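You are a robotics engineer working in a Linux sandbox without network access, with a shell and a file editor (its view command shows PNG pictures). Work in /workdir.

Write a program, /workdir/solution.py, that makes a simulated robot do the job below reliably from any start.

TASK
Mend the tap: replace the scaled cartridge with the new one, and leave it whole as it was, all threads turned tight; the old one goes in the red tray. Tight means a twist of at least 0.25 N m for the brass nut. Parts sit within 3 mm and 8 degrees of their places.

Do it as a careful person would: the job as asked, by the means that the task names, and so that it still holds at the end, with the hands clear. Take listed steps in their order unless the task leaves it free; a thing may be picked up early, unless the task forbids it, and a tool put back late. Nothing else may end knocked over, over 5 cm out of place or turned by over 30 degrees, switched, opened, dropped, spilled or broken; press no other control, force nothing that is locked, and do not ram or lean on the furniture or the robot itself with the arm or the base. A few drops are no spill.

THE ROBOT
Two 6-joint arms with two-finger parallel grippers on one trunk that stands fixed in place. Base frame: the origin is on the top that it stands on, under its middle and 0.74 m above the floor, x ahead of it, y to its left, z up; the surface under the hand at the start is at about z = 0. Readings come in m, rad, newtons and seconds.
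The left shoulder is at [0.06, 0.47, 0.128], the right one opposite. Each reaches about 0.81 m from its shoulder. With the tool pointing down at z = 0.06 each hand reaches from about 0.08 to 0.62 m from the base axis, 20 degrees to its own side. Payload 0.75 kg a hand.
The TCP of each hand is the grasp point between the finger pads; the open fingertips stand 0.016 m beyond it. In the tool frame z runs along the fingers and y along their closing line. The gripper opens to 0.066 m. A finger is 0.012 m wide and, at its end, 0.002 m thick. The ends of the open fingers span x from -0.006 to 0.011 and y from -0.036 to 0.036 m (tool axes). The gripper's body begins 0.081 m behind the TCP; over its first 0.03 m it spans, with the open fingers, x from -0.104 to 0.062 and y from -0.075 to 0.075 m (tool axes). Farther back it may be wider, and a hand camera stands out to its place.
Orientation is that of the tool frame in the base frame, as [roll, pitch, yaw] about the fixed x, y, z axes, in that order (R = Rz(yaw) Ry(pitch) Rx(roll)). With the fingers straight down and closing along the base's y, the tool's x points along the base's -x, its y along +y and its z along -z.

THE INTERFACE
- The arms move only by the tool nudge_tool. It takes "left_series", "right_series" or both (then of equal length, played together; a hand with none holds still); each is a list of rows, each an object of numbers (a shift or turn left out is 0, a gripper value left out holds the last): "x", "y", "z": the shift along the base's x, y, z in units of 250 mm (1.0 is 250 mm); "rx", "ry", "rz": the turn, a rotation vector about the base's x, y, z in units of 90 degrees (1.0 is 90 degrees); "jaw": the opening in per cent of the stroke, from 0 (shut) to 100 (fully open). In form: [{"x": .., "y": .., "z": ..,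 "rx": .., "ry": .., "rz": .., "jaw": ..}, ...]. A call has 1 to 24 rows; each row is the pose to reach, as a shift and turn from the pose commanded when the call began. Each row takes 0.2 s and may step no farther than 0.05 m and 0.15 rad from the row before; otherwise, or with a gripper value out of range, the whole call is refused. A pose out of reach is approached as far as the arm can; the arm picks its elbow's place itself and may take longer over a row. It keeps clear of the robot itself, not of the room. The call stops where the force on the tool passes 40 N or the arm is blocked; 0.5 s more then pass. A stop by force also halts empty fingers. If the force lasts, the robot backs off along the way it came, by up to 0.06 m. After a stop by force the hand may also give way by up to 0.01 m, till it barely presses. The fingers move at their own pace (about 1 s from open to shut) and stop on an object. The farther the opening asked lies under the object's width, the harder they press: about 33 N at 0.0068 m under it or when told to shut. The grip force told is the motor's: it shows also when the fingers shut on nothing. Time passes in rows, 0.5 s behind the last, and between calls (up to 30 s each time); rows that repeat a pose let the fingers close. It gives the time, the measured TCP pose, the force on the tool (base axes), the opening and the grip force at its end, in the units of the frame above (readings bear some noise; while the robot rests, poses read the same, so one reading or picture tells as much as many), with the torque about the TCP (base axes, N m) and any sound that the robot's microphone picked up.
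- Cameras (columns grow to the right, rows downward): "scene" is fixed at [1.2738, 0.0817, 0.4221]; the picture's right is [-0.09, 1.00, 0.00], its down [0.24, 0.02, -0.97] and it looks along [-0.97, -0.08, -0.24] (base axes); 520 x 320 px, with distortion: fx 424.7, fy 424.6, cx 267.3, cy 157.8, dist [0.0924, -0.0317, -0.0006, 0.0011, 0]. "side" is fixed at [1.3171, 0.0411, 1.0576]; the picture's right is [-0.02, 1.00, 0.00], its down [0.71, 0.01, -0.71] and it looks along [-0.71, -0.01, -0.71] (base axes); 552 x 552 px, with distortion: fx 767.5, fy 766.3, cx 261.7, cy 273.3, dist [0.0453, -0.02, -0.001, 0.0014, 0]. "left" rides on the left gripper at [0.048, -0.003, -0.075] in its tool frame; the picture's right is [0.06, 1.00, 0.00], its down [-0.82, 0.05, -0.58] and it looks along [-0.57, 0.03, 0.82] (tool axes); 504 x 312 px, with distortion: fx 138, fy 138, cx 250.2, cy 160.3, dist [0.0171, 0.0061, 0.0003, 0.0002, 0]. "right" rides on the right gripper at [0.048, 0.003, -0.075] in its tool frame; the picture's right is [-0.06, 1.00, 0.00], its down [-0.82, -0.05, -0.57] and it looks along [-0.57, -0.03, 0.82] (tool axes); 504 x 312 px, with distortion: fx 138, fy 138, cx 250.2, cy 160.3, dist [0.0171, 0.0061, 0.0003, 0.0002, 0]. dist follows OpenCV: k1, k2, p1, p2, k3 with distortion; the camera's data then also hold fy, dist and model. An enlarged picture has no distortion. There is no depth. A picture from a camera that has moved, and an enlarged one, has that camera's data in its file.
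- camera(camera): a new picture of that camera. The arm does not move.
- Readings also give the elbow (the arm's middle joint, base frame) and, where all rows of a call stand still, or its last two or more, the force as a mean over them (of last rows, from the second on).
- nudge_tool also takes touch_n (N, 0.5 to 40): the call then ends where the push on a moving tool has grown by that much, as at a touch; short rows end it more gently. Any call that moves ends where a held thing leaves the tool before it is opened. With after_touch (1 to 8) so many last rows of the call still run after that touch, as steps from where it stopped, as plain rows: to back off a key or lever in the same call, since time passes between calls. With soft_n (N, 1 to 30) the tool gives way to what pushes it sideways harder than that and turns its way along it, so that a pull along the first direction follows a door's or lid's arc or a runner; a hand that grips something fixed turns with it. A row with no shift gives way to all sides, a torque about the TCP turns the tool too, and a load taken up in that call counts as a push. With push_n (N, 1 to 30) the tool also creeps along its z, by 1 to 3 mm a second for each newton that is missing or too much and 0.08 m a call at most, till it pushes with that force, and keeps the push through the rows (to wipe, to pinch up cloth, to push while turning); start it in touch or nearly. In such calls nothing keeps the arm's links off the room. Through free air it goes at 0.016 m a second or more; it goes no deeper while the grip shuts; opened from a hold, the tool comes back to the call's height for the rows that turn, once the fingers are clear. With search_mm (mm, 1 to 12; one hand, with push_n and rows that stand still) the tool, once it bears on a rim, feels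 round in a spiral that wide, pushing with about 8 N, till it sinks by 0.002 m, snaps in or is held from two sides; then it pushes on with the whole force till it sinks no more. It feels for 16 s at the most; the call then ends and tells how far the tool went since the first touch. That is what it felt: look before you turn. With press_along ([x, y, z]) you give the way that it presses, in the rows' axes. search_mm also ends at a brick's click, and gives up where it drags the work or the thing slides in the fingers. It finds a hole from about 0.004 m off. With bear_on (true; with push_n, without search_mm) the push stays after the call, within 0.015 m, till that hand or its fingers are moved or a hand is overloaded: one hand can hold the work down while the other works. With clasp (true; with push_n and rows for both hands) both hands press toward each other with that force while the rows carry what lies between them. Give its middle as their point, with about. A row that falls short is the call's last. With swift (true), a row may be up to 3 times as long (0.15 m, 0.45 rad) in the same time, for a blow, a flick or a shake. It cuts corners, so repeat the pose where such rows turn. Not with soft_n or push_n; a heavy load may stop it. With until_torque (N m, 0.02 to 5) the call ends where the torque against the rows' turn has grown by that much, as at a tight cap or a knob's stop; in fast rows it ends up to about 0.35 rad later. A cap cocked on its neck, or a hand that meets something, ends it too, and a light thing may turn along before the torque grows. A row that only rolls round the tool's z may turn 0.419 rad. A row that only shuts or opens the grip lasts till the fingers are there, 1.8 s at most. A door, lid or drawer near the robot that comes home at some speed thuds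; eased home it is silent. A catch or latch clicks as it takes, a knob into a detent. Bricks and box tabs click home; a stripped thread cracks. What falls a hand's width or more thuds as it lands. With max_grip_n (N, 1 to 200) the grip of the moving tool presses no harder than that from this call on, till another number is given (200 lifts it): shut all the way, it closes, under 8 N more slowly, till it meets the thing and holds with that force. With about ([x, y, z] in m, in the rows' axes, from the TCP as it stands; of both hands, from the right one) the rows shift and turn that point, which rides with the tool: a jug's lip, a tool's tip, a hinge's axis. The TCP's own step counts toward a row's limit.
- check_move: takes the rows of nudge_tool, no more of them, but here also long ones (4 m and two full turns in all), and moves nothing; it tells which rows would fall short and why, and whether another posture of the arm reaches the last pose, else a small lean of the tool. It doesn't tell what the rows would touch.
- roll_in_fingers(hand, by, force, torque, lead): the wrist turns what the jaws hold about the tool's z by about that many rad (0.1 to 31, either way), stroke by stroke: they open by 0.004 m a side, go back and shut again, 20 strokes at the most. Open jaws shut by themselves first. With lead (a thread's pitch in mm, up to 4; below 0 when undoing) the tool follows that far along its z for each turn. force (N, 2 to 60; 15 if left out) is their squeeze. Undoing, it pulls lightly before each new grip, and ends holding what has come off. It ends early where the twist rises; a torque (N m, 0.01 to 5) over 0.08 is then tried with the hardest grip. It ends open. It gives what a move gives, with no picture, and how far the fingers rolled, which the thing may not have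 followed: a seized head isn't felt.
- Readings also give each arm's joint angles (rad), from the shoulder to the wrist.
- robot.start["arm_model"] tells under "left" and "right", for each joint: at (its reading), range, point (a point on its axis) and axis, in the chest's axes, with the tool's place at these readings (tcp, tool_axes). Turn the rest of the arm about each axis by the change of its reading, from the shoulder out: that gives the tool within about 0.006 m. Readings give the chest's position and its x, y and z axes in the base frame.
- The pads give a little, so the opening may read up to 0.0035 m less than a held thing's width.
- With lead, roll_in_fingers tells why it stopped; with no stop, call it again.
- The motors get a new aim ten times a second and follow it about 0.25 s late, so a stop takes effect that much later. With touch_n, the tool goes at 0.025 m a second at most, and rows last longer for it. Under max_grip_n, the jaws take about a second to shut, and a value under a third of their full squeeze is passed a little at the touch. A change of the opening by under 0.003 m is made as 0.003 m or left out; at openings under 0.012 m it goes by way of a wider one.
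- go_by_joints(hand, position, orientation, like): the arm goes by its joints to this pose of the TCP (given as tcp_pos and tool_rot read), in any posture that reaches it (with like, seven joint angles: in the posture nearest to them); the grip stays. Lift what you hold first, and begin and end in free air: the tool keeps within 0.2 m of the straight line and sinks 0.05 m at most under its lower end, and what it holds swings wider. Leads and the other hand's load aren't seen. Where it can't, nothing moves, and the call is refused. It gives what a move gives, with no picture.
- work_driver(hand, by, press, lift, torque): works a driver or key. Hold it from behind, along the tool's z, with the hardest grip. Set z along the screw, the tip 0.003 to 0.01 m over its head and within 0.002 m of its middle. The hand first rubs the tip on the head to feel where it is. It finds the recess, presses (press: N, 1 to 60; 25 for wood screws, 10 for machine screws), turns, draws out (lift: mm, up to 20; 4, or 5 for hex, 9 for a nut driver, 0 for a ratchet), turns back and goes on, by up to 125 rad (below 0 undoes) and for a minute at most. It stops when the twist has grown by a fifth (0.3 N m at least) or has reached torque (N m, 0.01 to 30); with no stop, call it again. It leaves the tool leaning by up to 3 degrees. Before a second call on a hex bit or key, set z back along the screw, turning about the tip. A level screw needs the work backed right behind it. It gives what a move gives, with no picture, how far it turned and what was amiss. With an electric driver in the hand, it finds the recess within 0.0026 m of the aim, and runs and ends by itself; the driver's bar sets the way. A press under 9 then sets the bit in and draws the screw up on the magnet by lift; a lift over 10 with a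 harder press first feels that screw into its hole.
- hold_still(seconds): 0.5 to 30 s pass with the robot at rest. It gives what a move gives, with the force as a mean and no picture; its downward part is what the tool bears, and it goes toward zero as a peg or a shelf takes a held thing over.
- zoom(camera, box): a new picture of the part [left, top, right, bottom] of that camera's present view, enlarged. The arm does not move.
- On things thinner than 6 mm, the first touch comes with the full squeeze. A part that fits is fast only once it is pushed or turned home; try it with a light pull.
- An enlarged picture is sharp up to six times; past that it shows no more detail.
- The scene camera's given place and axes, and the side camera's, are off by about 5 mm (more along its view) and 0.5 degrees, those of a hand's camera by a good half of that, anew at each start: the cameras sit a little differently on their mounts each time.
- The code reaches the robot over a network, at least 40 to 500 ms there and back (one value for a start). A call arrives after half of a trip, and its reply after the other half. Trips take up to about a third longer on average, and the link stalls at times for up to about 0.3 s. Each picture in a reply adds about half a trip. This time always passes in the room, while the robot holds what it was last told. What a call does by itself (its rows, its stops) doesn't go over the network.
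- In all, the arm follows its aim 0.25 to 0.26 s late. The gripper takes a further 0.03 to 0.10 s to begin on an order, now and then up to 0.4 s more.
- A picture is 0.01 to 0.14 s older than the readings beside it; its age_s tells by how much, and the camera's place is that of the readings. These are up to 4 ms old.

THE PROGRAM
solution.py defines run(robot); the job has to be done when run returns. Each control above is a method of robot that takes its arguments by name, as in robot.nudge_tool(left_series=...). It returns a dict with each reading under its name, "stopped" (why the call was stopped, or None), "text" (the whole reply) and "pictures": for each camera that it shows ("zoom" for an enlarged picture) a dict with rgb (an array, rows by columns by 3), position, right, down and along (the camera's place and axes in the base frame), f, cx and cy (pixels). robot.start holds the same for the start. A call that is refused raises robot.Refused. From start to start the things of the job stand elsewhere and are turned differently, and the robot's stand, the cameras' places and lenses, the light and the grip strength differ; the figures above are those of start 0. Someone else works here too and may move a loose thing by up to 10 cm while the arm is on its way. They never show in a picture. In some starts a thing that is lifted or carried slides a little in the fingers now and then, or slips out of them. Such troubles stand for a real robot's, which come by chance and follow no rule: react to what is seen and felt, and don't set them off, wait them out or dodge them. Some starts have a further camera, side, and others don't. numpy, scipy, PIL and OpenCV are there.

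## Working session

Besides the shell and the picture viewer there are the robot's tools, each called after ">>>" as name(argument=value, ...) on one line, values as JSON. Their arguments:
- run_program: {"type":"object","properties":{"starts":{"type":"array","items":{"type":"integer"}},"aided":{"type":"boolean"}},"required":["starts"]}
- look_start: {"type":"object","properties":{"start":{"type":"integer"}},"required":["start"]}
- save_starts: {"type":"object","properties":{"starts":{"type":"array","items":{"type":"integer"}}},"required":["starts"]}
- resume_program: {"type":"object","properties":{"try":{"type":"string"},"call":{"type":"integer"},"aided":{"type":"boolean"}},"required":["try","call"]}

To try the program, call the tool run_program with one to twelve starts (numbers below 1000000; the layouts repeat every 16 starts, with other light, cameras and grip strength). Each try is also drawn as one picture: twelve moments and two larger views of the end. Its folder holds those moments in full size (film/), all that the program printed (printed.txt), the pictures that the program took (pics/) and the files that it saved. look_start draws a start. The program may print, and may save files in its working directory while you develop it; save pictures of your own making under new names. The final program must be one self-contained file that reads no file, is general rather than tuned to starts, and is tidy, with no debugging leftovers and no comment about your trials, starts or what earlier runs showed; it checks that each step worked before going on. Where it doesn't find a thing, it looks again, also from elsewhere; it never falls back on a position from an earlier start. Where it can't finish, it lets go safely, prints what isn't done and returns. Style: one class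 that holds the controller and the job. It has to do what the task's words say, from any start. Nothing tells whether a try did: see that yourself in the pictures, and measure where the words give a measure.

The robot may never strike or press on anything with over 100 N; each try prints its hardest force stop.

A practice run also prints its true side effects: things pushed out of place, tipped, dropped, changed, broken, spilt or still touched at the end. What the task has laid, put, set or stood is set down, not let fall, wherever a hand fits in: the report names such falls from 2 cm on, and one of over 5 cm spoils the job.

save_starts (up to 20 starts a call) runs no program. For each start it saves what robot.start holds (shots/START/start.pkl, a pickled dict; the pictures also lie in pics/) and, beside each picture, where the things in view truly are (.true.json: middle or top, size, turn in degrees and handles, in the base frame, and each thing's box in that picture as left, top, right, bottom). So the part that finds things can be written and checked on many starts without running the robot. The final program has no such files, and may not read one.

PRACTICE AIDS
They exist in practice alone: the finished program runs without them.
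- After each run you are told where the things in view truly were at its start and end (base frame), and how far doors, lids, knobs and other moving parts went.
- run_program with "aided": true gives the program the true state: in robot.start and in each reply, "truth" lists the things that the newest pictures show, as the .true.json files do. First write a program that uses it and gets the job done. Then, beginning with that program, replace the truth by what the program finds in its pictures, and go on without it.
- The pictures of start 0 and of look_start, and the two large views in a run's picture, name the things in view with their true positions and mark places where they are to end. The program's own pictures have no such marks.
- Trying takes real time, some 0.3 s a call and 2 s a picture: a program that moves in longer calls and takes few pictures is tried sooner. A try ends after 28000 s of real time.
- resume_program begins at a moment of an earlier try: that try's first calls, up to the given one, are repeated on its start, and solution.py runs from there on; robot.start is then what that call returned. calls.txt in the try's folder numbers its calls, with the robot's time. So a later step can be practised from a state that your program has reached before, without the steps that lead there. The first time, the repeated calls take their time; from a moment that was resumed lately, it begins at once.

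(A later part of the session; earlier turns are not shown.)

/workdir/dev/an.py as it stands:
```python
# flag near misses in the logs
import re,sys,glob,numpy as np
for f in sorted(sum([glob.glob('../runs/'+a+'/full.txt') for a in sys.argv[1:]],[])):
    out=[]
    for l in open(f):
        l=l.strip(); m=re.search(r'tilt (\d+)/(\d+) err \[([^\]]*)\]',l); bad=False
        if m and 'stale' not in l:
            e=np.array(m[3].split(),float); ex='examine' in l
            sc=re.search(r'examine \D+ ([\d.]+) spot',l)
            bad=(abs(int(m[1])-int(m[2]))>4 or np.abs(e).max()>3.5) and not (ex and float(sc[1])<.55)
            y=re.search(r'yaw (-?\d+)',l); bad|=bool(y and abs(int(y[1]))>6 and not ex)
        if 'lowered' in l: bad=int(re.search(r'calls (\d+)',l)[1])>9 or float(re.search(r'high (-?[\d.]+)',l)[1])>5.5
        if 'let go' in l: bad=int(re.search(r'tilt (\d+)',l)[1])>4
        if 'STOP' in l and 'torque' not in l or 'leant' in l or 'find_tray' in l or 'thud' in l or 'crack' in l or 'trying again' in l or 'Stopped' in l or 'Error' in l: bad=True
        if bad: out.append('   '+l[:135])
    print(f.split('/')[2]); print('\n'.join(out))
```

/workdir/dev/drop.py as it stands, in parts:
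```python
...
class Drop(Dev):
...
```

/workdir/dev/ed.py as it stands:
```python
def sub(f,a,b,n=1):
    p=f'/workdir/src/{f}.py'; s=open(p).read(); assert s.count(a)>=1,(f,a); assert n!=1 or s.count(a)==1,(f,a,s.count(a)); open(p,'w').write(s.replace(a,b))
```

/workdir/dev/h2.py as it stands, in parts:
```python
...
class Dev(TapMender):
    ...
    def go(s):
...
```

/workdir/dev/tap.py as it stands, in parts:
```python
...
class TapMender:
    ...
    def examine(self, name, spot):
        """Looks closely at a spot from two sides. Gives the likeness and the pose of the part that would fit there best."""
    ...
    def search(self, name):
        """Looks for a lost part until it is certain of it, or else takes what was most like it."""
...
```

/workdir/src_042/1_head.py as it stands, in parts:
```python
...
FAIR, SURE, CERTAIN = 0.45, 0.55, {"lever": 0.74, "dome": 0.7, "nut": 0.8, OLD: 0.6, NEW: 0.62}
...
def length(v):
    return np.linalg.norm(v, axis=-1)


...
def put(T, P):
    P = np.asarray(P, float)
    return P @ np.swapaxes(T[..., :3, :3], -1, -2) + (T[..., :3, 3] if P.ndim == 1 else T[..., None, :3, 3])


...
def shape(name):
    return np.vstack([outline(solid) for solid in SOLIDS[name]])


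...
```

```bash
cd /workdir/dev; python3 an.py '046_start22[23]' '046_start230' | cut -c1-150; grep -E "dome" ../runs/046_start222/full.txt | cut -c1-150; echo; grep -vE "reg |spin" ../runs/046_start230/full.txt | cut -c1-140 | sed -n 1,90p
```

```text
046_start222
   [170 312s] locate old cartridge [0.72] [-176   33   39] tilt 0/0 err [ 0.4 -1.5 -0.1] yaw -7
   [248 433s] lowered nut high 1.4 calls 13 r [  0.1   1.2 117.5] tilt [ 0.1 -8.2] hd -90 F [2.0, 2.1, -0.7] Mz -0.01 w 0.049
   [341 583s] lowered dome high 0.9 calls 10 r [  1.1   2.5 113.1] tilt [-2.2 -7.9] hd -105 F [-0.1, 0.1, -2.8] Mz 0.0 w 0.0552
046_start223
   [221 390s] STOP nudge_tool stopped in row 7 (right hand): the held thing left the tool; the commanded pose is now the
   the new cartridge slipped out of the fingers; trying again
   [293 505s] STOP nudge_tool stopped in row 7 (right hand): the held thing left the tool; the commanded pose is now the
   the nut slipped out of the fingers; trying again
   [313 537s] examine nut 0.55 spot [ 10   0 115] tilt 7/9 err [ 57.4 -60.6  15.7]
   [354 618s] lowered nut high 0.6 calls 11 r [  0.7   1.  117.1] tilt [-2.1 -8.4] hd -105 F [-2.0, -2.6, -1.4] Mz 0.0 w 0.0483
   [444 762s] lowered dome high 1.2 calls 12 r [  0.6   0.3 113.6] tilt [ 2.3 -8.6] hd -75 F [0.0, -0.8, -1.2] Mz 0.05 w 0.0546
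   [466 794s] STOP nudge_tool stopped in row 11 (right hand): the held thing left the tool; the commanded pose is now th
   the lever slipped out of the fingers; trying again
   [499 851s] hold lever [0.78, 0.81] d [ 3.1 -1.6] 0.0 tilt 32/26 err [-0.8 -0.2  0.9] yaw 0
046_start230
   [49 105s] STOP nudge_tool stopped in row 15 (right hand): the held thing left the tool; the commanded pose is now th
   the lever slipped out of the fingers; trying again
   [88 177s] let go lever tilt 90 r [-123.3  -82.6   35.6] tilt [ 0.1 42.2] hd 91 F [-0.5, -7.3, 14.6] Mz 0.04 w 0.0451
   [127 256s] examine lever 0.69 spot [-157  -74   28] tilt 88/90 err [-1.5 -3.9  0.9]
   [142 293s] examine lever 0.56 spot [-88 -62  28] tilt 91/90 err [8.8 5.4 0.4]
   [304 654s] let go lever tilt 46 r [145.   71.4  35.2] tilt [ 31.5 -25.2] hd -61 F [-3.0, -6.8, 3.0] Mz -0.12 w 0.0437
   the new cartridge sits too high; trying again
   [627 1154s] lowered dome high 1.1 calls 10 r [ -1.3  -0.  112.5] tilt [2.2 0.2] hd 0 F [-0.5, 0.7, 0.8] Mz -0.02 w 0.0544
[54 109s] ===== take_off dome
[60 122s] seen dome 0.58 rise 1.5 tilt 0/0 err [ 0.5 -0.7  1.5]
[67 132s] closed on dome r [ -0.8   1.4 113.4] tilt [ 6.2 -5.8] hd 135 F [-2.4, -0.6, 0.2] Mz -0.04 w 0.0552
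[69 137s] hold dome [0.83, 0.84] d [-0.8  0.4] -2.1 tilt 2/1 err [ 0.2 -0.1 -0.9]
[74 151s] hold dome [0.78, 0.79] d [-0.1 -2.1] -0.5 tilt 0/2 err [ 0.2 -0.1  0.1]
[75 154s] let go dome tilt 0 r [122.1  70.7  31.7] tilt [-2.9 10.5] hd -75 F [0.7, 2.4, 12.9] Mz 0.03 w 0.0552
[81 159s] locate dome [0.78] [123  73  24] tilt 0/0 err [-0.7  0.2  0.1]
[308 531s] ===== put_on dome
[315 544s] locate dome [0.85] [122  74  24] tilt 0/0 err [-0.7 -1.7 -0.1]
[318 547s] locate dome [0.84] [122  74  24] tilt 0/0 err [-0.3 -2.1 -0.1]
[321 552s] closed on dome r [121.1  75.   32.2] tilt [ 2.2 -8.3] hd -75 F [0.0, -0.7, 0.5] Mz 0.0 w 0.0552
[323 554s] hold dome [0.78, 0.78] d [ 0.3 -0. ] 0.6 tilt 1/0 err [-1. -2. -0.]
[327 563s] hold dome [0.86, 0.87] d [-0.2 -0.3] -0.7 tilt 1/1 err [-1.1  0.1  0.5]
[331 566s] hold dome [0.86, 0.86] d [-0.2  0.2] -0.2 tilt 0/0 err [-1.2  0.3  1.2]
[341 583s] lowered dome high 0.9 calls 10 r [  1.1   2.5 113.1] tilt [-2.2 -7.9] hd -105 F [-0.1, 0.1, -2.8] Mz 0.0 w 0.0552
[341 583s] let go dome tilt 0 r [  1.1   2.5 113.1] tilt [-2.2 -7.9] hd -105 F [-0.1, 0.1, -2.8] Mz 0.0 w 0.0552
[347 589s] seen dome 0.59 rise -0.2 tilt 0/0 err [ 0.4 -1.   1.3]

[0 0s] ===== survey
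[0 0s] leaflet err [-1.2 -0.5] -0.0
[10 26s] ===== stow new cartridge
[12 26s] search new cartridge [66 -5  0]
[26 59s] suspects: truth [225  -8  39] tilt 0 rank 0 off 14 
[35 72s] examine new cartridge 0.77 spot [238   0  28] tilt 0/0 err [0.2 1.3 0.2] yaw -1
[35 72s] ===== take_off lever
[37 72s] leaflet err [-1.6  0.7] -0.1
[41 91s] seen lever 0.72 rise -0.1 tilt 0/0 err [-0.1 -0.5 -0.7] yaw -0
[46 98s] closed on lever r [  0.1  -0.1 143.3] tilt [0.2 0.1] hd -0 F [-0.1, 2.8, 1.6] Mz -0.01 w 0.0455
[47 100s] TEXT nudge_tool ['heard: pop']
[48 100s] hold lever [0.88, 0.9] d [ 0.6 -1.3] 0.0 tilt 0/0 err [-0.8 -0.4  1.1] yaw -1
[49 105s] STOP nudge_tool stopped in row 15 (right hand): the held thing left the tool; the commanded pose is now th
the lever slipped out of the fingers; trying again
[52 107s] leaflet err [-1.6  0.8] -0.1
[52 107s] search lever [-93 -58 196]
[60 121s] find_again tray [0. 0.]
[60 121s] suspects: truth [ -90 -101   20] tilt 174 rank 2 off 5 
[69 134s] examine lever 0.86 spot [-127 -111   28] tilt 174/174 err [-0.6 -1.1  1. ]
[72 152s] find_again tray [0.9 2.5]
[73 152s] locate lever [0.91] [-112 -107   20] tilt 174/174 err [-0.7 -1.   0.6]
[76 154s] locate lever [0.91] [-112 -107   19] tilt 174/174 err [-0.8 -1.1 -0. ]
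[80 160s] closed on lever r [-127.2 -117.1   37.3] tilt [-5.7 38.5] hd -70 F [-0.4, 0.4, 0.0] Mz 0.0 w 0.0451
[82 163s] hold lever [0.91, 0.91] d [-0.  -1.2] -0.0 tilt 174/175 err [ 0.3 -1.8  1.2]
[87 175s] hold lever [0.85, 0.87] d [-0.1  0.5] -0.0 tilt 90/91 err [-0.3 -1.8 -0.3]
[88 177s] let go lever tilt 90 r [-123.3  -82.6   35.6] tilt [ 0.1 42.2] hd 91 F [-0.5, -7.3, 14.6] Mz 0.04 w 0.0451
[92 182s] search lever [-138  -63   28]
[100 202s] suspects: truth [-159  -62   26] tilt 90 rank 2 off 13 
[109 215s] examine lever 0.70 spot [-124  -62   28] tilt 91/90 err [-0.6 -3.2  0.2]
[118 236s] examine lever 0.51 spot [-214  -35   28] tilt 83/90 err [-40.4 -33.3  -6.6]
[127 256s] examine lever 0.69 spot [-157  -74   28] tilt 88/90 err [-1.5 -3.9  0.9]
[133 279s] suspects: truth [-159  -62   26] tilt 90 rank 2 off 13 
[142 293s] examine lever 0.56 spot [-88 -62  28] tilt 91/90 err [8.8 5.4 0.4]
[151 314s] examine lever 0.48 spot [-217  -71   28] tilt 85/90 err [-38.5 -32.6  -3.6]
[160 334s] examine lever 0.69 spot [-136  -29   32] tilt 93/90 err [-0.6 -2.7  0.1]
[166 355s] suspects: truth [-159  -62   26] tilt 90 rank 3 off 13 
[175 368s] examine lever 0.37 spot [-55 -47  44] tilt 143/90 err [64.7 61.7 24. ]
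[184 389s] examine lever 0.68 spot [-127  -98   28] tilt 93/90 err [-0.2 -2.6  0.2]
[196 421s] suspects: truth [-159  -62   26] tilt 90 rank 2 off 15 
[204 431s] examine lever 0.72 spot [-139  -83   28] tilt 92/90 err [-0.4 -2.5 -0.5]
[213 455s] examine lever 0.60 spot [-106  -71   28] tilt 90/90 err [ 0.2 -3.1 -0.3]
[221 470s] examine lever 0.71 spot [-172  -71   28] tilt 90/90 err [ 0.7 -2.6 -0.4]
[224 484s] find_again plate [0. 0.]
[226 489s] suspects: truth [-159  -62   26] tilt 90 rank 2 off 17 
[234 499s] examine lever 0.52 spot [-211  -62   28] tilt 137/90 err [-22.4  -7.4  19.9]
[243 520s] examine lever 0.72 spot [-145  -50   28] tilt 91/90 err [-0.  -2.9  0.3]
[252 544s] examine lever 0.39 spot [-76 -52  28] tilt 151/90 err [32.2 55.  11.9]
[257 558s] suspects: truth [-159  -62   26] tilt 90 rank 4 off 17 
[264 567s] examine lever 0.52 spot [-211  -95   28] tilt 150/90 err [ -45.3 -109.9    5.4]
[270 578s] examine lever 0.37 spot [-202   83   32] tilt 85/90 err [-113.7  107.    29.8]
[279 600s] examine lever 0.32 spot [ 77 -28  28] tilt 146/90 err [184.  198.9  17.6]
[286 620s] locate lever [0.56] [-139  -64   27] tilt 92/90 err [ 0.5 -1.8 -0.9]
[289 622s] locate lever [0.46] [-140  -64   30] tilt 91/90 err [ 0.3 -3.4  2.5]
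[293 628s] closed on lever r [-123.4  -71.2   40. ] tilt [ -8.8 -14.5] hd 96 F [0.4, -0.5, -0.1] Mz 0.02 w 0.044
[295 630s] hold lever [0.61, 0.62] d [-0.3  0.8] -0.0 tilt 92/90 err [-0.5 -3.5  0.8]
[299 647s] find_again plate [0. 0.]
[300 647s] hold lever [0.37, 0.54] d [-2.1  4.6] 11.3 tilt 40/37 err [ 2.2  1.3 -2.1]
[302 652s] find_again plate [0. 0.]
[303 652s] hold lever [0.59, 0.58] d [ 1.  -1.9] -0.0 tilt 46/44 err [ 0.4  0.9 -1.9]
[304 654s] let go lever tilt 46 r [145.   71.4  35.2] tilt [ 31.5 -25.2] hd -61 F [-3.0, -6.8, 3.0] Mz -0.12 w 0.0437
[308 660s] search lever [170  66  33]
[315 673s] suspects: truth [178  93  26] tilt 0 rank 1 off 4 
[324 687s] examine lever 0.76 spot [149  80  28] tilt 0/0 err [-0.5 -0.2 -0.8] yaw -0
[324 687s] ===== take_off dome
[329 700s] seen dome 0.66 rise 1.2 tilt 0/0 err [-1.  -1.5  1.2]
[336 709s] closed on dome r [  0.5   0.2 112.4] tilt [-0.   0.1] hd 15 F [0.0, 0.4, -0.2] Mz 0.03 w 0.0544
[338 714s] hold dome [0.79, 0.79] d [-0.  -1.5] -0.1 tilt 0/0 err [-0.6 -0.3  1.2]
[342 723s] hold dome [0.69, 0.78] d [1.8 4.3] 6.1 tilt 6/5 err [-0.7 -0.7  0.5]
[343 726s] let go dome tilt 0 r [-197.5  -78.6   36.1] tilt [1.7 5.6] hd 75 F [-1.2, -1.3, 11.9] Mz 0.04 w 0.0544
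[349 730s] locate dome [0.84] [-198  -79   24] tilt 0/0 err [-1.1 -1.6  0.1]
[349 730s] ===== take_off nut
[355 739s] seen nut 0.72 rise 0.7 tilt 0/0 err [-0.9 -0.6  0.7]
[396 814s] closed on nut r [  0.4   0.  116.1] tilt [-0.  -0.1] hd 15 F [0.3, -0.2, -0.1] Mz -0.03 w 0.0485
[398 818s] hold nut [0.8, 0.8] d [-0.  -0.7] -0.7 tilt 1/0 err [ 0.6 -0.4  0.7]
[402 828s] hold nut [0.85, 0.87] d [ 0.4 -0.3] 0.8 tilt 1/1 err [-0.6 -1.2 -0.3]
[403 830s] let go nut tilt 0 r [145.7 -73.6  27.2] tilt [-0.2 -0. ] hd -15 F [-0.5, -1.1, 11.6] Mz 0.0 w 0.0485
[409 835s] locate nut [0.85] [144 -74  18] tilt 0/0 err [-0.6 -0.7  0.3]
[409 835s] ===== take_off old cartridge
[415 843s] seen old cartridge 0.49 rise 0.2 tilt 0/0 err [-0.9 -0.9  0.2] yaw -0
[421 850s] closed on old cartridge r [  0.3   0.  134.7] tilt [-0.1  0. ] hd -0 F [-0.6, 1.1, -0.1] Mz -0.01 w 0.0078
[423 854s] hold old cartridge [0.64, 0.66] d [-0.5 -0.1] 0.2 tilt 0/0 err [-0.1 -0.3 -0.3] yaw -0
[427 862s] hold old cartridge [0.63, 0.63] d [-0.2 -0.7] -0.6 tilt 1/0 err [-0.7 -0.7  0.7] yaw 0
[428 864s] let go old cartridge tilt 0 r [-175.9   17.7   72.8] tilt [-0.1 -0.1] hd 30 F [-0.3, -1.4, 12.7] Mz 0.0 w 0.0078
[434 870s] locate old cartridge [0.75] [-177   16   40] tilt 0/0 err [-1.4 -2.8  1.3] yaw 2
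[436 874s] ===== put_on new cartridge
[442 883s] locate new cartridge [0.74] [224  -7  35] tilt 0/0 err [-1.7 -0.7  0.1] yaw -1
[445 885s] locate new cartridge [0.72] [224  -7  35] tilt 0/0 err [-1.5 -0.6  0. ] yaw -0
[450 893s] closed on new cartridge r [220.5  -5.   69.7] tilt [ 20.9 -13.5] hd -32 F [0.3, -0.7, -0.2] Mz 0.07 w 0.0078
[452 895s] hold new cartridge [0.77, 0.78] d [0.7 1.2] -0.6 tilt 1/1 err [-2.7 -0.  -0.2] yaw -1
[456 906s] hold new cartridge [0.72, 0.71] d [-0.1  0.9] -0.2 tilt 0/1 err [-0.4 -1.  -0.9] yaw -1
```

```bash
cd /workdir/dev; cat > q7.py <<'E'
import re,sys,glob,numpy as np,collections
R=collections.defaultdict(lambda:([],[]))
for f in sorted(sum([glob.glob('../runs/'+a+'/full.txt') for a in sys.argv[1:]],[])):
    for l in open(f):
        m=re.search(r'examine (\D+) ([\d.]+) spot .*tilt (\d+)/(\d+) err \[([^\]]*)\]',l)
        if m:
            e=np.array(m[5].split(),float); ok=np.abs(e).max()<6 and abs(int(m[3])-int(m[4]))<12
            R[m[1]][0 if ok else 1].append(float(m[2]))
for k,(a,b) in R.items(): print(k,'true',sorted(a)[:22],len(a),'\n   false',sorted(b)[::-1][:14],len(b))
E
python3 q7.py '040*' '042*' '046*'; grep -n "leaflet\|leant\|=====" ../runs/046_start223/full.txt | cut -c1-120 | tail -22
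```

```text
new cartridge true [0.67, 0.7, 0.71, 0.72, 0.72, 0.72, 0.72, 0.73, 0.74, 0.74, 0.74, 0.75, 0.75, 0.75, 0.75, 0.75, 0.75, 0.75, 0.75, 0.76, 0.76, 0.76] 49 
   false [0.32, 0.32, 0.31, 0.29, 0.26, 0.16] 6
nut true [0.83, 0.87, 0.88, 0.88, 0.88, 0.88, 0.88, 0.89, 0.89, 0.89, 0.89, 0.89, 0.9, 0.9, 0.9, 0.9, 0.9, 0.91, 0.91, 0.92] 20 
   false [0.55] 1
old cartridge true [0.64, 0.65, 0.66, 0.67, 0.67, 0.69, 0.7, 0.7] 8 
   false [] 0
lever true [0.54, 0.57, 0.58, 0.6, 0.6, 0.68, 0.69, 0.69, 0.69, 0.7, 0.71, 0.71, 0.72, 0.72, 0.73, 0.74, 0.75, 0.76, 0.77, 0.78, 0.79, 0.79] 37 
   false [0.72, 0.62, 0.57, 0.57, 0.56, 0.56, 0.55, 0.55, 0.52, 0.52, 0.51, 0.48, 0.46, 0.44] 31
dome true [0.71, 0.76, 0.77, 0.8, 0.81, 0.83, 0.83, 0.84, 0.84, 0.85, 0.85, 0.86, 0.86, 0.9, 0.91, 0.92, 0.93] 17 
   false [] 0
1:[0 0s] ===== survey
2:[0 0s] leaflet err [-2.6  2. ] 0.5
5:[11 26s] ===== stow new cartridge
18:[65 136s] ===== take_off lever
19:[67 136s] leaflet err [-1.9  2.2] 0.3
27:[92 180s] ===== take_off dome
35:[118 221s] ===== take_off nut
46:[178 328s] ===== take_off old cartridge
53:[204 366s] ===== put_on new cartridge
78:[277 480s] ===== put_on nut
98:[360 623s] ===== tighten_nut
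106:[410 707s] ===== put_on dome
116:[450 768s] ===== put_on lever
144:[549 928s] ===== push_lever_home
145:[551 928s] leaflet err [-0.7 -5.1] 1.0
148:[562 950s] ===== stand_aside
```

```bash
cd /workdir/dev; sed -n 116,148p ../runs/046_start223/full.txt | cut -c1-160; grep -h "examine lever 0.\(72\|62\|57\)" ../runs/04[026]*/full.txt | cut -c1-130
```

```text
[450 768s] ===== put_on lever
[456 779s] locate lever [0.89, 0.65] [-80  88  24] tilt 0/0 err [-0.6 -0.2 -0.5] yaw 1
[459 782s] locate lever [0.91, 0.61] [-80  88  24] tilt 0/0 err [-0.5 -0.4 -0.5] yaw 1
[463 788s] closed on lever r [-96.   80.5  30. ] tilt [17.   0.3] hd -179 F [2.6, 0.8, -0.5] Mz -0.02 w 0.0454
[465 791s] hold lever [0.81, 0.84] d [ 1.2 -1.2] -0.0 tilt 1/0 err [-0.4  1.5  1.3] yaw -2
[466 794s] STOP nudge_tool stopped in row 11 (right hand): the held thing left the tool; the commanded pose is now th
the lever slipped out of the fingers; trying again
[469 796s] search lever [-79  89 168]
[477 811s] suspects: truth [-54 126  14] tilt 29 rank 2 off 0 
[486 824s] examine lever 0.81 spot [-87 113  20] tilt 30/29 err [-0.1 -0.3 -0.3] yaw 1
[489 838s] locate lever [0.85] [-74 121  20] tilt 32/29 err [-0.4 -0.6  0.4] yaw 1
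[492 840s] locate lever [0.83] [-74 120  19] tilt 32/29 err [-0.5 -0.2 -0.3] yaw 1
[497 848s] closed on lever r [-87.2 117.3  32.1] tilt [ 1.4 -7.3] hd -115 F [1.3, 0.6, 0.0] Mz 0.01 w 0.0449
[499 851s] hold lever [0.78, 0.81] d [ 3.1 -1.6] 0.0 tilt 32/26 err [-0.8 -0.2  0.9] yaw 0
[504 864s] hold lever [0.89, 0.89] d [0.5 1.8] 0.0 tilt 1/2 err [ 0.4 -1.8  1.1] yaw -0
[505 866s] let go lever tilt 0 r [133.9  79.5  31.3] tilt [-24.3  -6.6] hd 13 F [-0.4, -1.2, 8.0] Mz -0.02 w 0.0447
[511 872s] locate lever [0.89, 0.64] [115  85  24] tilt 0/0 err [ 0.1 -1.6 -0.5] yaw -0
[515 878s] locate lever [0.86, 0.64] [115  84  24] tilt 0/0 err [-0.1 -0.6 -0.6] yaw -0
[518 881s] locate lever [0.83, 0.6] [115  84  24] tilt 0/0 err [-0.4 -0.7 -0.5] yaw -1
[523 889s] closed on lever r [127.5  75.8  28.5] tilt [-2.1  8.4] hd -76 F [0.9, 2.6, 0.2] Mz 0.01 w 0.0447
[525 891s] hold lever [0.83, 0.91] d [ 0.8 -0.3] -4.0 tilt 4/0 err [ 0.4 -0.3 -1.8] yaw 0
[529 905s] find_again tray [0. 0.]
[530 905s] hold lever [0.9, 0.9] d [-0.7  0.6] -0.0 tilt 0/3 err [ 0.4 -0.8 -2.7] yaw 1
[534 910s] find_again tray [0. 0.]
[535 910s] hold lever [0.9, 0.91] d [-0.   0.2] 0.0 tilt 0/3 err [ 0.1 -0.  -1.1] yaw -0
[543 922s] lowered lever high 1.1 calls 5 r [ -1.9   1.8 144.1] tilt [ 9.  -9.3] hd 138 F [2.7, 1.5, 1.2] Mz 0.05 w 0.0447
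[543 922s] let go lever tilt 0 r [ -1.9   1.8 144.1] tilt [ 9.  -9.3] hd 138 F [2.7, 1.5, 1.2] Mz 0.05 w 0.0447
[549 928s] seen lever 0.75 rise 1.2 tilt 0/0 err [-0.2 -0.3 -1. ] yaw 0
[549 928s] ===== push_lever_home
[551 928s] leaflet err [-0.7 -5.1] 1.0
[560 947s] TEXT nudge_tool ['heard: snap']
[561 948s] bore 24 r [  0.3  -0.1 163.5] tilt [-1.  -8.5] hd -92 F [-0.2, -0.1, 1.2] Mz -0.04 w 0.0
[562 950s] ===== stand_aside
[503 1042s] examine lever 0.57 spot [129  81  28] tilt 0/0 err [-1.4 -0.4 -1.1] yaw 2
[512 1067s] examine lever 0.57 spot [75  0 90] tilt 77/0 err [73.8 29.3 51.9] yaw -142
[533 1129s] examine lever 0.62 spot [ 66 120  20] tilt 58/0 err [ 50.7 -19.7   9.7] yaw 36
[107 206s] examine lever 0.72 spot [75  0 90] tilt 79/174 err [157.   54.2  45.8]
[564 997s] examine lever 0.57 spot [53 41 44] tilt 93/0 err [ 169.9 -170.3    5.5] yaw -142
[204 431s] examine lever 0.72 spot [-139  -83   28] tilt 92/90 err [-0.4 -2.5 -0.5]
[243 520s] examine lever 0.72 spot [-145  -50   28] tilt 91/90 err [-0.  -2.9  0.3]
```

```bash
cd /workdir/dev; python3 - <<'E'
from ed import sub
sub('5_see','''        """Looks for a lost part until it is certain of it, or else takes what was most like it."""''',
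'''        """Looks for a lost part until it is certain of it or has found it twice, or else takes what was most like it."""''')
sub('5_see','''            score, T = max((score, T), self.examine(name, spot), key=lambda fit: fit[0])
            if score > CERTAIN[name]:
                break
''','''            likeness, found = self.examine(name, spot)
            twice = min(score, likeness) > max(CERTAIN[name] - 0.08, SURE) and length(put(T - found, shape(name))).max() < 0.008
            if likeness > score:
                score, T = likeness, found
            if twice or score > CERTAIN[name]:
                break
''')
E
../build.sh; sed -n 140,251p ../src/1_head.py; cat ../src/2_vision.py
```

```text
1866 ../dev/tap.py


def tilted(attitude):
    return Rotation.from_euler("xy", attitude).as_matrix()


def yaw_of(T):
    return np.arctan2(T[..., 1, 0], T[..., 0, 0])


def nudged(T, x):
    """T shifted by x[:3] and turned about its own origin by x[3:], both in the base's axes."""
    return pose(rot(x[..., 3:]) @ T[..., :3, :3], T[..., :3, 3] + x[..., :3])


def jolted(T, pivot, x):
    """The same, but turned about a point of its own frame."""
    return nudged(T @ pose(p=pivot), x) @ pose(p=-pivot)


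def lifted(T, by):
    return pose(p=vector(0, 0, by)) @ T


def gap(A, B):
    """The nudge that takes A to B."""
    return np.r_[B[:3, 3] - A[:3, 3], Rotation.from_matrix(B[:3, :3] @ A[:3, :3].T).as_rotvec()]


def down(p, heading, lean=0.0):
    """The tool with its pads' middle at p, its fingers down and leaning toward the heading."""
    R = rot(vector(0, 0, heading)) @ rot(vector(0, -lean, 0)) @ np.diag([-1.0, 1.0, -1.0])
    return pose(R, p - PAD * R[..., 2])


def rigid(axes, p):
    u, _, vt = np.linalg.svd(np.array(axes, float).T)
    return pose(u @ vt, p)


def twists(T):
    """Shifts along and turns about the axes of T, as columns (shift at the origin, turn)."""
    R, p = T[:3, :3], T[:3, 3]
    return np.block([[R, np.cross(p, R.T).T], [np.zeros((3, 3)), R]])


def around(n):
    return np.arange(n) * TURN / n


def grid(*axes):
    return np.stack(np.meshgrid(*axes, indexing="ij"), -1).reshape(-1, len(axes)).astype(float)


def circle(r, z, n=24):
    return vector(r * np.cos(around(n)), r * np.sin(around(n)), z)


def outline(solid):
    """Points on the rims of a solid."""
    x, y, half_x, half_y, r, foot, top = solid
    if r:
        return np.vstack([circle(r, foot, 12), circle(r, top, 12), vector(0, 0, [foot, top])])
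    return grid(np.linspace(x - half_x, x + half_x, 3), [y - half_y, y + half_y], [foot, top])


def distance(solid, P, overhang=False):
    """How far the points are outside a solid; what lies under it counts as inside, unless it may overhang."""
    x, y, half_x, half_y, r, foot, top = solid
    a, b = np.abs(P[..., 0] - x) - half_x, np.abs(P[..., 1] - y) - half_y
    side = np.hypot(a.clip(0), b.clip(0)) + np.maximum(a, b).clip(None, 0) - r
    end = np.maximum(foot - P[..., 2], P[..., 2] - top) if overhang else P[..., 2] - top
    return np.hypot(side.clip(0), end.clip(0)) + np.maximum(side, end).clip(None, 0)


@lru_cache(None)
def shape(name):
    return np.vstack([outline(solid) for solid in SOLIDS[name]])


@lru_cache(None)
def hand_points(opening):
    """Points on the outside of the fingers, the gripper's body and the wrist, in the tool frame."""
    fingers = [grid([-0.007 - 0.18 * up, 0.007 + 0.18 * up], side * (opening / 2 + np.array([0, 0.003 + 0.55 * up])), [0.016 - up])
               for side in (-1, 1) for up in (0, 0.008, 0.016, 0.026, 0.038, 0.052, 0.066)]
    rail = [grid([-0.03, 0, 0.03], np.linspace(-0.075, 0.075, 7), [-0.081]), grid([-0.03, 0.03], [-0.075, -0.05, 0.05, 0.075], [-0.105])]
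    cameras = [grid([-0.104, -0.08, -0.055, 0.062], [-0.028, 0, 0.028], [-0.078]), grid([-0.104, 0.062], [-0.028, 0.028], [-0.13])]
    return np.vstack(fingers + rail + cameras + [circle(0.045, z, 8) for z in (-0.165, -WRIST)])


def opening_for(width):
    return min(width + 0.016, JAW)


@lru_cache(None)
def grasps(name, at_tap=False):
    """The ways to take a part. Each holds rows of tool poses; those in one row hold it alike, as it is round."""
    part, found = PARTS[name], []
    leans = np.arange(-21, 21) * 0.15
    for point, width, ways in part.grips[:1] if at_tap else part.grips:
        lean, heading = grid(leans[np.abs(leans) < (part.steepest + 0.01 if at_tap else 4)], around(ways)).T
        shy = 0.006 * np.abs(np.sin(lean)) * np.cos(lean)  # so that the corner of a leaning fingertip goes no deeper
        tools = down(point + np.outer(shy, UP), heading, lean).reshape(-1, ways if part.period < TURN and ways > 4 else 1, 4, 4)
        P = put(tools[:, 0], np.vstack([hand_points(width + 0.004), hand_points(opening_for(width))]))
        room = np.min([distance(solid, P, True) for solid in SOLIDS[name]], (0, 2))
        found.append(Grasp(tools[room > 0.0005], width))
    return found


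def some(rows, count):
    """The indices of at most so many of the rows, from all over them."""
    return np.random.default_rng(0).permutation(len(rows))[:count]


# ---- Pictures: dicts with rgb, the camera's pose T, its lens and what has been worked out. ----

def project(pic, P):
    return through_lens(pic, put(inv(pic["T"]), P))


def through_lens(pic, Q):
    z = np.maximum(Q[..., 2], 1e-4)
    x, y = Q[..., 0] / z, Q[..., 1] / z
    if pic["dist"].any():
        k1, k2, p1, p2, k3 = pic["dist"]
        r = np.minimum(x * x + y * y, pic["field"])
        g = 1 + r * (k1 + r * (k2 + r * k3))
        x, y = x * g + 2 * p1 * x * y + p2 * (r + 2 * x * x), y * g + p1 * (r + 2 * y * y) + 2 * p2 * x * y
    return np.stack([x, y], -1) * pic["f"] + pic["c"]


def on_level(pic, uv, z):
    """Where the rays through these pixels meet the height z."""
    seen = (np.asarray(uv, float) - pic["c"]) / pic["f"]
    xy = cv2.undistortPoints(seen.reshape(-1, 1, 2), np.eye(3), pic["dist"]).reshape(-1, 2)
    way, eye = vector(*xy.T, 1) @ pic["T"][:3, :3].T, pic["T"][:3, 3]
    return eye + way * ((z - eye[2]) / way[:, 2].clip(None, -1e-3))[:, None]


def sample(image, uv, how=cv2.INTER_LINEAR):
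    uv = uv.astype(np.float32)
    return cv2.remap(image, uv[..., 0], uv[..., 1], how, borderMode=cv2.BORDER_REPLICATE)


def inside(pic, uv, margin=1):
    return ((uv > margin) & (uv < np.array(pic["rgb"].shape[1::-1]) - 1 - margin)).all(-1)


def paint(mask, pic, P):
    """Marks the hull of the points in the mask."""
    P = P[put(inv(pic["T"]), P)[:, 2] > 0.002]
    if len(P) > 2:
        cv2.fillConvexPoly(mask, cv2.convexHull(project(pic, P).clip(-3000, 3000).round().astype(np.int32)), 1)


def blueness(logs):
    return logs[..., 2] - logs[..., 0]


def redness(logs):
    return logs[..., 0] - logs[..., 1]


def ramp(value, none, full):
    return ((value - none) / (full - none)).clip(0, 1)


# ---- The edges of the mat, the tap's plate and the tray tell the cameras where they are. ----

def box_edges(name, eye):
    """Points on a box's outline as seen from the eye: place, direction, outward, radius, side."""
    long, wide, foot, top, r, step = BOXES[name]
    rows = []
    for side, out in enumerate(circle(1, 0, 4)):
        half, run = (wide / 2, long) if side % 2 else (long / 2, wide)
        along = np.cross(UP, out)
        z = foot + r if eye @ out > half else top - r
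        for s in np.linspace(0.01 - run / 2, run / 2 - 0.01, int(run / step)):
            rows.append(np.r_[out * (half - r) + along * s + z * UP, along, out, r, side])
    return np.array(rows)


def limb(E, T, eye):
    """Where the view grazes the rounded edges E of a box at T; their directions; outward."""
    P, along, out = put(T, E[:, :3]), E[:, 3:6] @ T[:3, :3].T, E[:, 6:9] @ T[:3, :3].T
    across = unit(np.cross(along, P - eye))
    across *= np.where(dot(across, out) < 0, -1, 1)[:, None]
    return P + across * E[:, 9:10], along, across


def edge_score(name, a, b):
    """How much the log colours a inside and b outside look like that box's edge."""
    brighter = (b - a).mean(-1)
    if name == "mat":
        return np.minimum(blueness(a - b) - 0.2, brighter) * (redness(b) < 0.3) * (blueness(a) > 0.25)
    if name == "plate":
        return (blueness(b - a) - 0.12) * (redness(a) < 0.15) * (brighter > -0.3) * (blueness(b) > 0.3)
    return (redness(a - b) - 0.3) * (redness(a) > 0.3)


def find_edges(pic, name, T, reach, mask):
    """Seeks the box's outline within reach pixels: the points found, their pixels and normals,
    and how many were in view."""
    E = box_edges(name, put(inv(T), pic["T"][:3, 3]))
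    P, along, across = limb(E, T, pic["T"][:3, 3])
    at = project(pic, P)
    along = unit(project(pic, P + 1e-4 * along) - at)
    normal = along[:, ::-1] * [1, -1]
    normal *= np.sign(dot(normal, project(pic, P + 1e-4 * across) - at))[:, None]
    s = np.arange(-reach - 4, reach + 4.01, 0.5)
    uv = at[:, None] + s[:, None] * normal[:, None]
    colour = sum(sample(pic["rgb"], uv + k * along[:, None]) for k in (-1, 0, 1)) / 3
    free = inside(pic, uv) & (put(inv(pic["T"]), P)[:, 2:] > 0.01) & (sample(mask, uv, cv2.INTER_NEAREST) == 0)
    free = free & np.roll(free, 5, 1) & np.roll(free, -5, 1) & (np.abs(s) <= reach)
    logs = gaussian_filter1d(np.log(colour + 12), 1.2, axis=1)
    score = edge_score(name, np.roll(logs, 5, 1), np.roll(logs, -5, 1)) * free * (1 - 0.5 * (s / reach) ** 2).clip(0)
    i, j = np.arange(len(E)), score.argmax(1)
    found = score[i, j] > 0.05
    j = j.clip(8, len(s) - 9)
    near = colour[i[:, None], j[:, None] + np.arange(-8, 9)]
    change = np.array([-1.0, 0, 1]) if name == "plate" else (near[:, -3:].mean(1) - near[:, :3].mean(1))[:, None]
    slope = gaussian_filter1d(dot(near, change), 1.3, axis=1, order=1, mode="nearest")
    k = slope[:, 1:-1].argmax(1) + 1
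    before, peak, after = slope[i, k - 1], slope[i, k], slope[i, k + 1]
    fine = (0.5 * (before - after) / np.minimum(before - 2 * peak + after, -1e-9)).clip(-1, 1)
    at = at + (s[j] + 0.5 * (k - 8 + fine))[:, None] * normal
    return E[found], at[found], normal[found], int(free[:, len(s) // 2].sum())


def edge_errors(pic, T, E, at, normal):
    """How far the outline lies from the edges found (pixels), and how that changes as the box moves."""
    P = limb(E, T, pic["T"][:3, 3])[0]
    expected = project(pic, P)
    rate = np.stack([dot(project(pic, P + 1e-5 * way) - expected, normal) / 1e-5 for way in np.eye(3)], 1)
    return dot(expected - at, normal), np.hstack([rate, np.cross(P, rate)])


# ---- Things are found by their looks: points on their edges and on their coloured faces. ----

EDGE, SKEW, BLUE, VIVID, RED, BRASS, DARK, PALE = range(8)


def layers(pic, blur):
    """Per pixel: the direction of an edge (as a doubled angle) and how far it is of each colour."""
    if "layers" not in pic:
        logs = cv2.GaussianBlur(np.log(pic["rgb"] + 20), (0, 0), 0.8)
        dy, dx = np.gradient(logs, axis=(0, 1))
        xx, yy, xy = (cv2.GaussianBlur(dot(a, b), (0, 0), 0.7) for a, b in ((dx, dx), (dy, dy), (dx, dy)))
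        strength = xx + yy + 0.04 ** 2
        blue, red, light = blueness(logs), redness(logs), logs.mean(-1)
        pic["layers"] = {0: np.stack([
            (xx - yy) / strength, 2 * xy / strength, ramp(blue, 0.25, 0.5), ramp(logs[..., 2] - logs[..., 1], 0.28, 0.42),
            ramp(red, 0.3, 0.6), ramp(-blue, 0.2, 0.5) * ramp(red, 0.55, 0.35), ramp(light, 4.1, 3.7),
            ramp(light, 4.3, 4.8) * ramp(np.abs(blue), 0.45, 0.25)], -1).astype(np.float32)}
    if blur not in pic["layers"]:
        pic["layers"][blur] = cv2.GaussianBlur(pic["layers"][0], (0, 0), blur)
    return pic["layers"][blur]


def marks(P, layer, weight, along=UP, faces=(UP, UP), cone=0.0):
    """Rows of a look: place, direction, two faces of which one must face the eye within a cone (its
    cosine), layer and weight (below 0: anything but that colour)."""
    columns = [np.broadcast_to(v, P.shape) for v in (P, along, *faces)]
    return np.hstack(columns + [np.tile([cone, layer, weight / len(P)], (len(P), 1))])


def slanted(slope, n):
    """Directions all round, rising by that angle."""
    return circle(np.cos(slope), np.sin(slope), n)


def rim(r, z, weight, slopes=(0, 1.57), cone=0.0, n=24):
    """A round edge between two faces whose normals rise by these angles."""
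    return marks(circle(r, z, n), EDGE, weight, np.cross(UP, circle(1, 0, n)), [slanted(a, n) for a in slopes], cone)


def curve(profile, weight, n=32):
    """A smooth round face (r, z, slope), which shows as an edge where the view grazes it; it has no direction."""
    return np.vstack([marks(circle(r, z, n), EDGE, 8 * weight / len(profile), 0, [slanted(a, n)] * 2) for r, z, a in profile])


def wall(r, foot, top, weight):
    return curve([(r, z, 0) for z in np.linspace(foot, top, 4)], weight)


def ridge(a, b, weight, faces=(UP, UP), n=6):
    return marks(np.linspace(a, b, n), EDGE, weight, unit(np.subtract(b, a)), faces)


def bar(T, half, weight, n):
    """The long edges of a box at T, and those of its far end."""
    x, y, z = T[:3, :3].T * np.array(half)[:, None]
    rows = []
    for a, b in ((y, z), (z, -y), (-y, -z), (-z, y)):
        rows += [ridge(T[:3, 3] + a + b - 0.8 * x, T[:3, 3] + a + b + 0.8 * x, weight, unit(np.array([a, b])), n),
                 ridge(T[:3, 3] + x + a - 0.6 * b, T[:3, 3] + x + a + 0.6 * b, weight * length(b) / half[0], unit(np.array([a, x])), 3)]
    return np.vstack(rows)


def face(layer, r, z, weight, slope=1.57, n=12):
    return marks(circle(r, z, n), layer, weight, faces=[slanted(slope, n)] * 2, cone=0.15)


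def speck(at, layer, r=0.0026):
    rows = np.vstack([rim(r, 0, 0.25, (1.57, 1.57), 0.2, 8), face(layer, r / 2, 0, 0.15, n=4)])
    rows[:, :3] += at
    return rows


def off_handle(rows):
    """The marks on that side of the lever's hub which its handle doesn't cover."""
    return rows[rows[:, 0] < 0.01]


def cartridge_look(body):
    return [rim(0.0119, 0.0412, 1), rim(0.012, 0.0345, 0.6, (0.6, 0.6), 0.5), rim(0.017, 0.0346, 1),
            rim(0.0172, 0.0046, 0.5, (0, -1.57)), rim(0.0174, 0.0076, 0.4, (0, 0)), rim(0.0174, 0.0112, 0.4, (0, 0)),
            wall(0.0175, 0.013, 0.032, 0.6), bar(pose(rot([0, -TURN / 4, 0]), 0.0523 * UP), [0.009, 0.0045, 0.0045], 0.2, 4),
            face(body, 0.015, 0.035, 0.4), face(body, 0.0175, 0.022, 1.5, 0)]


def on_leaflet(*spots):
    """Points given by how far they lie along the leaflet (m) and up it (0 to 1)."""
    return np.array([[x + 0.004, -0.003, 0] + up * LEAFLET_SLOPE for x, up in spots])


LOOKS = {name: np.vstack(rows) for name, rows in {
    "work place": [marks(grid([-0.22, -0.1, 0.1, 0.16, 0.25], [-0.1, -0.07, 0.09], [MAT_TOP]), BLUE, 1),
                   marks(grid(np.linspace(-0.22, 0.25, 8), [-0.135, 0.125], [0]), BLUE, -0.7),
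                   marks(grid([-0.255, 0.285], [-0.09, 0, 0.08], [0]), BLUE, -0.4),
                   marks(grid([-0.21, -0.175, -0.14], [-0.02, 0.025, 0.07], [0.025]), RED, 1),
                   marks(grid([-0.055, 0.055], [-0.04, 0.04], [PLATE_TOP]), BLUE, -0.3)],
    "tray": [marks(grid([-0.04, 0, 0.04], [-0.05, 0, 0.05], [0.025]), RED, 1),
             marks(grid([-0.058, 0.058], [-0.05, 0, 0.05], [0.025]), RED, -0.3),
             marks(grid([-0.04, 0, 0.04], [-0.068, 0.068], [0.025]), RED, -0.3)],
    "plate": [marks(grid([-0.06, 0, 0.06], [-0.046, 0.046], [PLATE_TOP]), BLUE, -1),
              marks(grid([-0.06, 0, 0.06], [-0.046, 0.046], [PLATE_TOP]), RED, -0.3),
              marks(grid([-0.082, 0.082], [-0.045, -0.03, 0.03, 0.045], [MAT_TOP]), BLUE, 0.5),
              marks(grid([-0.06, -0.03, 0.03, 0.06], [-0.067, 0.067], [MAT_TOP]), BLUE, 0.5)],
    "leaflet": [marks(on_leaflet(*grid([0.062, 0.074], [0.14, 0.23, 0.32]), *grid([0.1, 0.14], [0.13, 0.33]), (-0.076, 0.17),
                                 (-0.04, 0.1), (-0.02, 0.085), (-0.06, 0.2), (-0.18, 0.615), (-0.15, 0.575)), DARK, 1),
                marks(on_leaflet(*grid(np.linspace(-0.13, 0.19, 6), [0.03, 0.95]), *grid([0.04, -0.09], [0.25, 0.33]),
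                                 (0.17, 0.12), (0.17, 0.34), (-0.13, 0.72), (0.1, 0.7), (0, 0.7)), PALE, 1),
                marks(on_leaflet((0.034, 0.71), (0.05, 0.68), (0.067, 0.71)), BRASS, 0.3),
                *[ridge(*on_leaflet(a, b), 0.2) for a, b in (((0.054, 0.13), (0.054, 0.33)), ((0.06, 0.11), (0.145, 0.11)),
                                                             ((0.06, 0.352), (0.145, 0.352)))],
                *[ridge(*on_leaflet(a, b), 0.35, n=12) for a, b in (((-0.2, 1), (0.2, 1)), ((-0.2, 0), (0.2, 0)),
                                                                    ((-0.212, 0.35), (-0.212, 1)), ((0.208, 0.3), (0.208, 1)))]],
    "lever": [rim(0.0197, 0.025, 0.9, (0.6, 1.57)), rim(0.023, 0.02, 0.4, (0, 0.6)), off_handle(wall(0.023, 0.002, 0.018, 0.3)),
              rim(0.0227, 0.001, 0.9, (0, -1.57)), rim(0.009, 0, 0.6, (-1.57, -1.57), 0.2),
              bar(pose(rot([0, -0.143, 0]), [0.059, 0, 0.0265]), [0.036, 0.0099, 0.003], 0.5, 10),
              speck([0.008, 0.006, 0.025], RED), speck([0.008, -0.006, 0.025], VIVID)],
    "dome": [rim(0.014, 0.032, 1, (1.57, 1.57), 0.1), rim(0.028, 0.024, 0.7, (0, 0.3)), wall(0.028, 0.002, 0.022, 0.5),
             curve([(0.02 + 0.008 * np.cos(a), 0.023 + 0.008 * np.sin(a), a) for a in (0.25, 0.55, 0.85, 1.15)], 0.6),
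             rim(0.028, 0, 1, (0, -1.57)), rim(0.0265, 0, 0.6, (-1.57, -1.57), 0.2),
             rim(0.0138, 0.0288, 0.7, (-1.83, -1.83), 0.78)],
    "nut": [rim(0.0127, 0.02, 1, (1.57, 1.57), 0.1), rim(0.024, 0.02, 1), wall(0.025, 0.003, 0.017, 0.4), rim(0.0247, 0, 1, (0, -1.57)),
            rim(0.0222, 0, 0.6, (-1.57, -1.57), 0.2), rim(0.0127, 0.0165, 0.8, (-1.9, -1.9), 0.68),
            face(BRASS, 0.018, 0.02, 0.6), face(BRASS, 0.023, 0, 0.6, -1.57), face(BRASS, 0.025, 0.01, 0.5, 0)],
    OLD: cartridge_look(BRASS),
    NEW: cartridge_look(VIVID) + [face(PALE, 0.009, 0.042, 0.4), face(RED, 0.0177, 0.009, 0.5, 0)],
}.items()}


def visible(look, eyes):
    """How much each mark of a look counts for eyes at these places in its frame."""
    P = look[:, :3]
    far = np.sqrt(dot(eyes, eyes)[:, None] - 2 * eyes @ P.T + dot(P, P))
    facing = np.maximum(*[eyes @ n.T - dot(n, P) for n in (look[:, 6:9], look[:, 9:12])]) / far
    smooth = ~look[:, 3:6].any(1)
    return np.where(smooth, 1.6 - 10 * np.abs(facing), 8 * (facing - look[:, 12])).clip(0, 1) * np.abs(look[:, 14])


def likeness(pic, look, poses, blur=0):
    """How well the picture shows a thing of that look at each pose: 0 for chance, 1 at best. It is
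    lower where less than the picture's least share of the thing would show."""
    if len(poses) > 600:
        return np.concatenate([likeness(pic, look, part, blur) for part in np.array_split(poses, len(poses) // 500 + 1)])
    look, T = look.astype(np.float32), (inv(pic["T"]) @ poses).astype(np.float32)
    weights = visible(look, -dot(np.swapaxes(T[:, :3, :3], 1, 2), T[:, None, :3, 3]))
    i, j = np.nonzero(weights)
    smooth, layer = ~look[:, 3:6].any(1), look[j, 13].astype(int)
    Q = (T[:, :3, :3] @ look[:, :3].T + T[:, :3, 3:])[i, :, j]
    A = (T[:, :3, :3] @ np.where(smooth[:, None], look[:, 6:9], look[:, 3:6]).T)[i, :, j]
    nx, ny = np.where(smooth[j], A.T[:2], np.cross(Q, A).T[:2])
    uv = through_lens(pic, Q)
    seen = inside(pic, uv)
    u, v = (uv + 0.5).astype(int).T * seen
    weight, maps = weights[i, j] * seen * (pic["mask"][v, u] == 0), layers(pic, blur)
    value = maps[v, u, layer]
    value = np.where(layer == EDGE, (value * (nx * nx - ny * ny) + maps[v, u, SKEW] * 2 * nx * ny) / (nx * nx + ny * ny + 1e-12), value)
    value = np.where(look[j, 14] < 0, 1 - value, value)
    total, shown = (np.bincount(i, w, len(poses)) for w in (weight * value, weight))
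    return total / np.maximum(shown, pic["least"] * weights.sum(1) + 1e-9)


def rating(pics, look, poses, within):
    """The likeness over several pictures, blurred so that a pose may be off by about so much."""
    far = [np.median(length(poses[:, :3, 3] - pic["T"][:3, 3])) for pic in pics]
    return np.mean([likeness(pic, look, poses, round(min(0.5 * within * pic["f"][0] / d, 8)))
                    for pic, d in zip(pics, far)], 0)


def seek(pics, look, T, steps, counts, pivot=np.zeros(3), axes=np.eye(3), doubt=0.01, tries=2):
    """Seeks a thing so many steps either way from the pose T: three shifts along the axes and three turns
    about them, round its pivot. Going far costs doubt. Gives the fits as (likeness, pose), the best first."""
    random, free = np.random.default_rng(0), np.flatnonzero(steps)
    scale = (np.kron(np.eye(2), axes) * steps)[:, free]

    def merit(x, within):
        return rating(pics, look, jolted(T, pivot, x @ scale.T), within * steps[0]) - doubt * np.log1p(dot(x, x))

    seeds = grid(*[np.arange(-counts[k], counts[k] + 1) for k in free])
    score, fits = merit(seeds, 1), []
    for _ in range(tries):
        x, cov = seeds[score.argmax()], 0.5 * np.eye(len(free))
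        score[length(seeds - x) < 2.5] = -1
        for _ in range(9):
            tried = random.multivariate_normal(x, cov, 160)
            best = tried[np.argsort(-merit(tried, np.sqrt(cov[0, 0])))[:16]]
            cov = 0.15 * cov + 0.85 * (best - x).T @ (best - x) / len(best)
            x = best.mean(0)
        fits.append((merit(x[None], 0)[0], jolted(T, pivot, scale @ x)))
    return sorted(fits, key=lambda fit: -fit[0])


def climb(pics, look, poses, pivot):
    """The pose that fits best, bred from the best of many by ever smaller jolts."""
    random, step = np.random.default_rng(0), 0.003
    poses = poses[np.argsort(-rating(pics, look, poses, 0.004))[:1500]]
    while step > 0.0006:
        jolts = random.normal(size=(len(poses), 6000 // len(poses) + 2, 6)) * np.repeat([0.7 * step, 25 * step], 3)
        jolts[:, 0] = 0
        brood = jolted(poses[:, None], pivot, jolts)
        score = rating(pics, look, brood.reshape(-1, 4, 4), step).reshape(len(poses), -1)
        best = np.argsort(-score.max(1))[:len(poses) * 2 // 5 + 1]
        poses, step = brood[best, score.argmax(1)[best]], 0.78 * step
    return poses[0]


def clutter(pic, P, mask):
    """For a sheet of points 3 mm apart: how full of edges in all directions the unmasked picture is
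    around each, as it is at a part but not at a straight edge; and how much of it shows there."""
    dy, dx = np.gradient(cv2.GaussianBlur(np.log(pic["rgb"] + 20), (0, 0), 0.7), axis=(0, 1))
    xx, yy, xy = dot(dx, dx), dot(dy, dy), dot(dx, dy)
    strength = xx + yy + 0.15 ** 2
    maps = np.stack([xx + yy, xx - yy, 2 * xy, strength], -1) * ((mask == 0) / strength)[..., None]
    uv = project(pic, P)
    shown = inside(pic, uv) & (put(inv(pic["T"]), P)[..., 2] > 0.02)
    disc = cv2.getStructuringElement(cv2.MORPH_ELLIPSE, (19, 19))
    sheet = cv2.filter2D(sample(cv2.GaussianBlur(maps, (0, 0), 1), uv) * shown[..., None], -1, disc / disc.sum())
    return sheet[..., 0] - length(sheet[..., 1:3]), sheet[..., 3]
```

```bash
cd /workdir; cat dev/drop.py; cat > solution.py <<'E'
import sys; sys.path.insert(0,'/workdir/dev')
from drop import *
def run(robot): Drop(robot).go()
E
```

```text
from h2 import *
class Drop(Dev):
    P=.45; MOST=6; fuse=None; drops=0; rng=None
    def close_on(s,name,grasp):
        s.fuse=None; super().close_on(name,grasp)
        if s.rng is None: s.rng=np.random.default_rng(int(abs(s.shots['scene']['f'])*1000))
        if s.drops<s.MOST and s.rng.random()<s.P*(1 if s.fresh_step else .3): s.fuse=s.rng.uniform(.02,.2) if s.rng.random()<.7 else s.rng.uniform(.02,.06)
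        s.fresh_step=False
    def attempt(s,step,*a):
        s.fresh_step=True; return super().attempt(step,*a)
    def let_go(s):
        s.fuse=None; return super().let_go()
    def lower(s,yaw):
        s.fuse=None; return super().lower(yaw)
    def nudge(s,steps,jaw=None,**how):
        if s.held and s.fuse is not None and jaw is None:
            run=np.cumsum(length(np.diff(np.vstack([[0,0,0],np.array(steps)[:,:3]]),axis=0)))
            if run[-1]>s.fuse:
                k=int(np.searchsorted(run,s.fuse))+1; s.fuse=None; s.drops+=1; steps=(list(steps)+[steps[-1]]*4)[:min(k+2,24)]
                rows=[dict(zip(("x","y","z","rx","ry","rz"),map(float,st/np.repeat([.25,np.pi/2],3)))) for st in steps]
                for r in rows[k:]: r['jaw']=min(100,100*(s.held_width+.01)/JAW)
                s.call('nudge_tool',**{s.hand+'_series':rows}); s.aim=s.resting_aim(); s.tied=False; s.call('hold_still',seconds=1.5)
                s.say('DROP',s.held,s.at(s.middle_of(s.held)))
                raise Retry(f'dropped {s.lose(s.held)}')
            s.fuse-=run[-1]
        return super().nudge(steps,jaw,**how)
```

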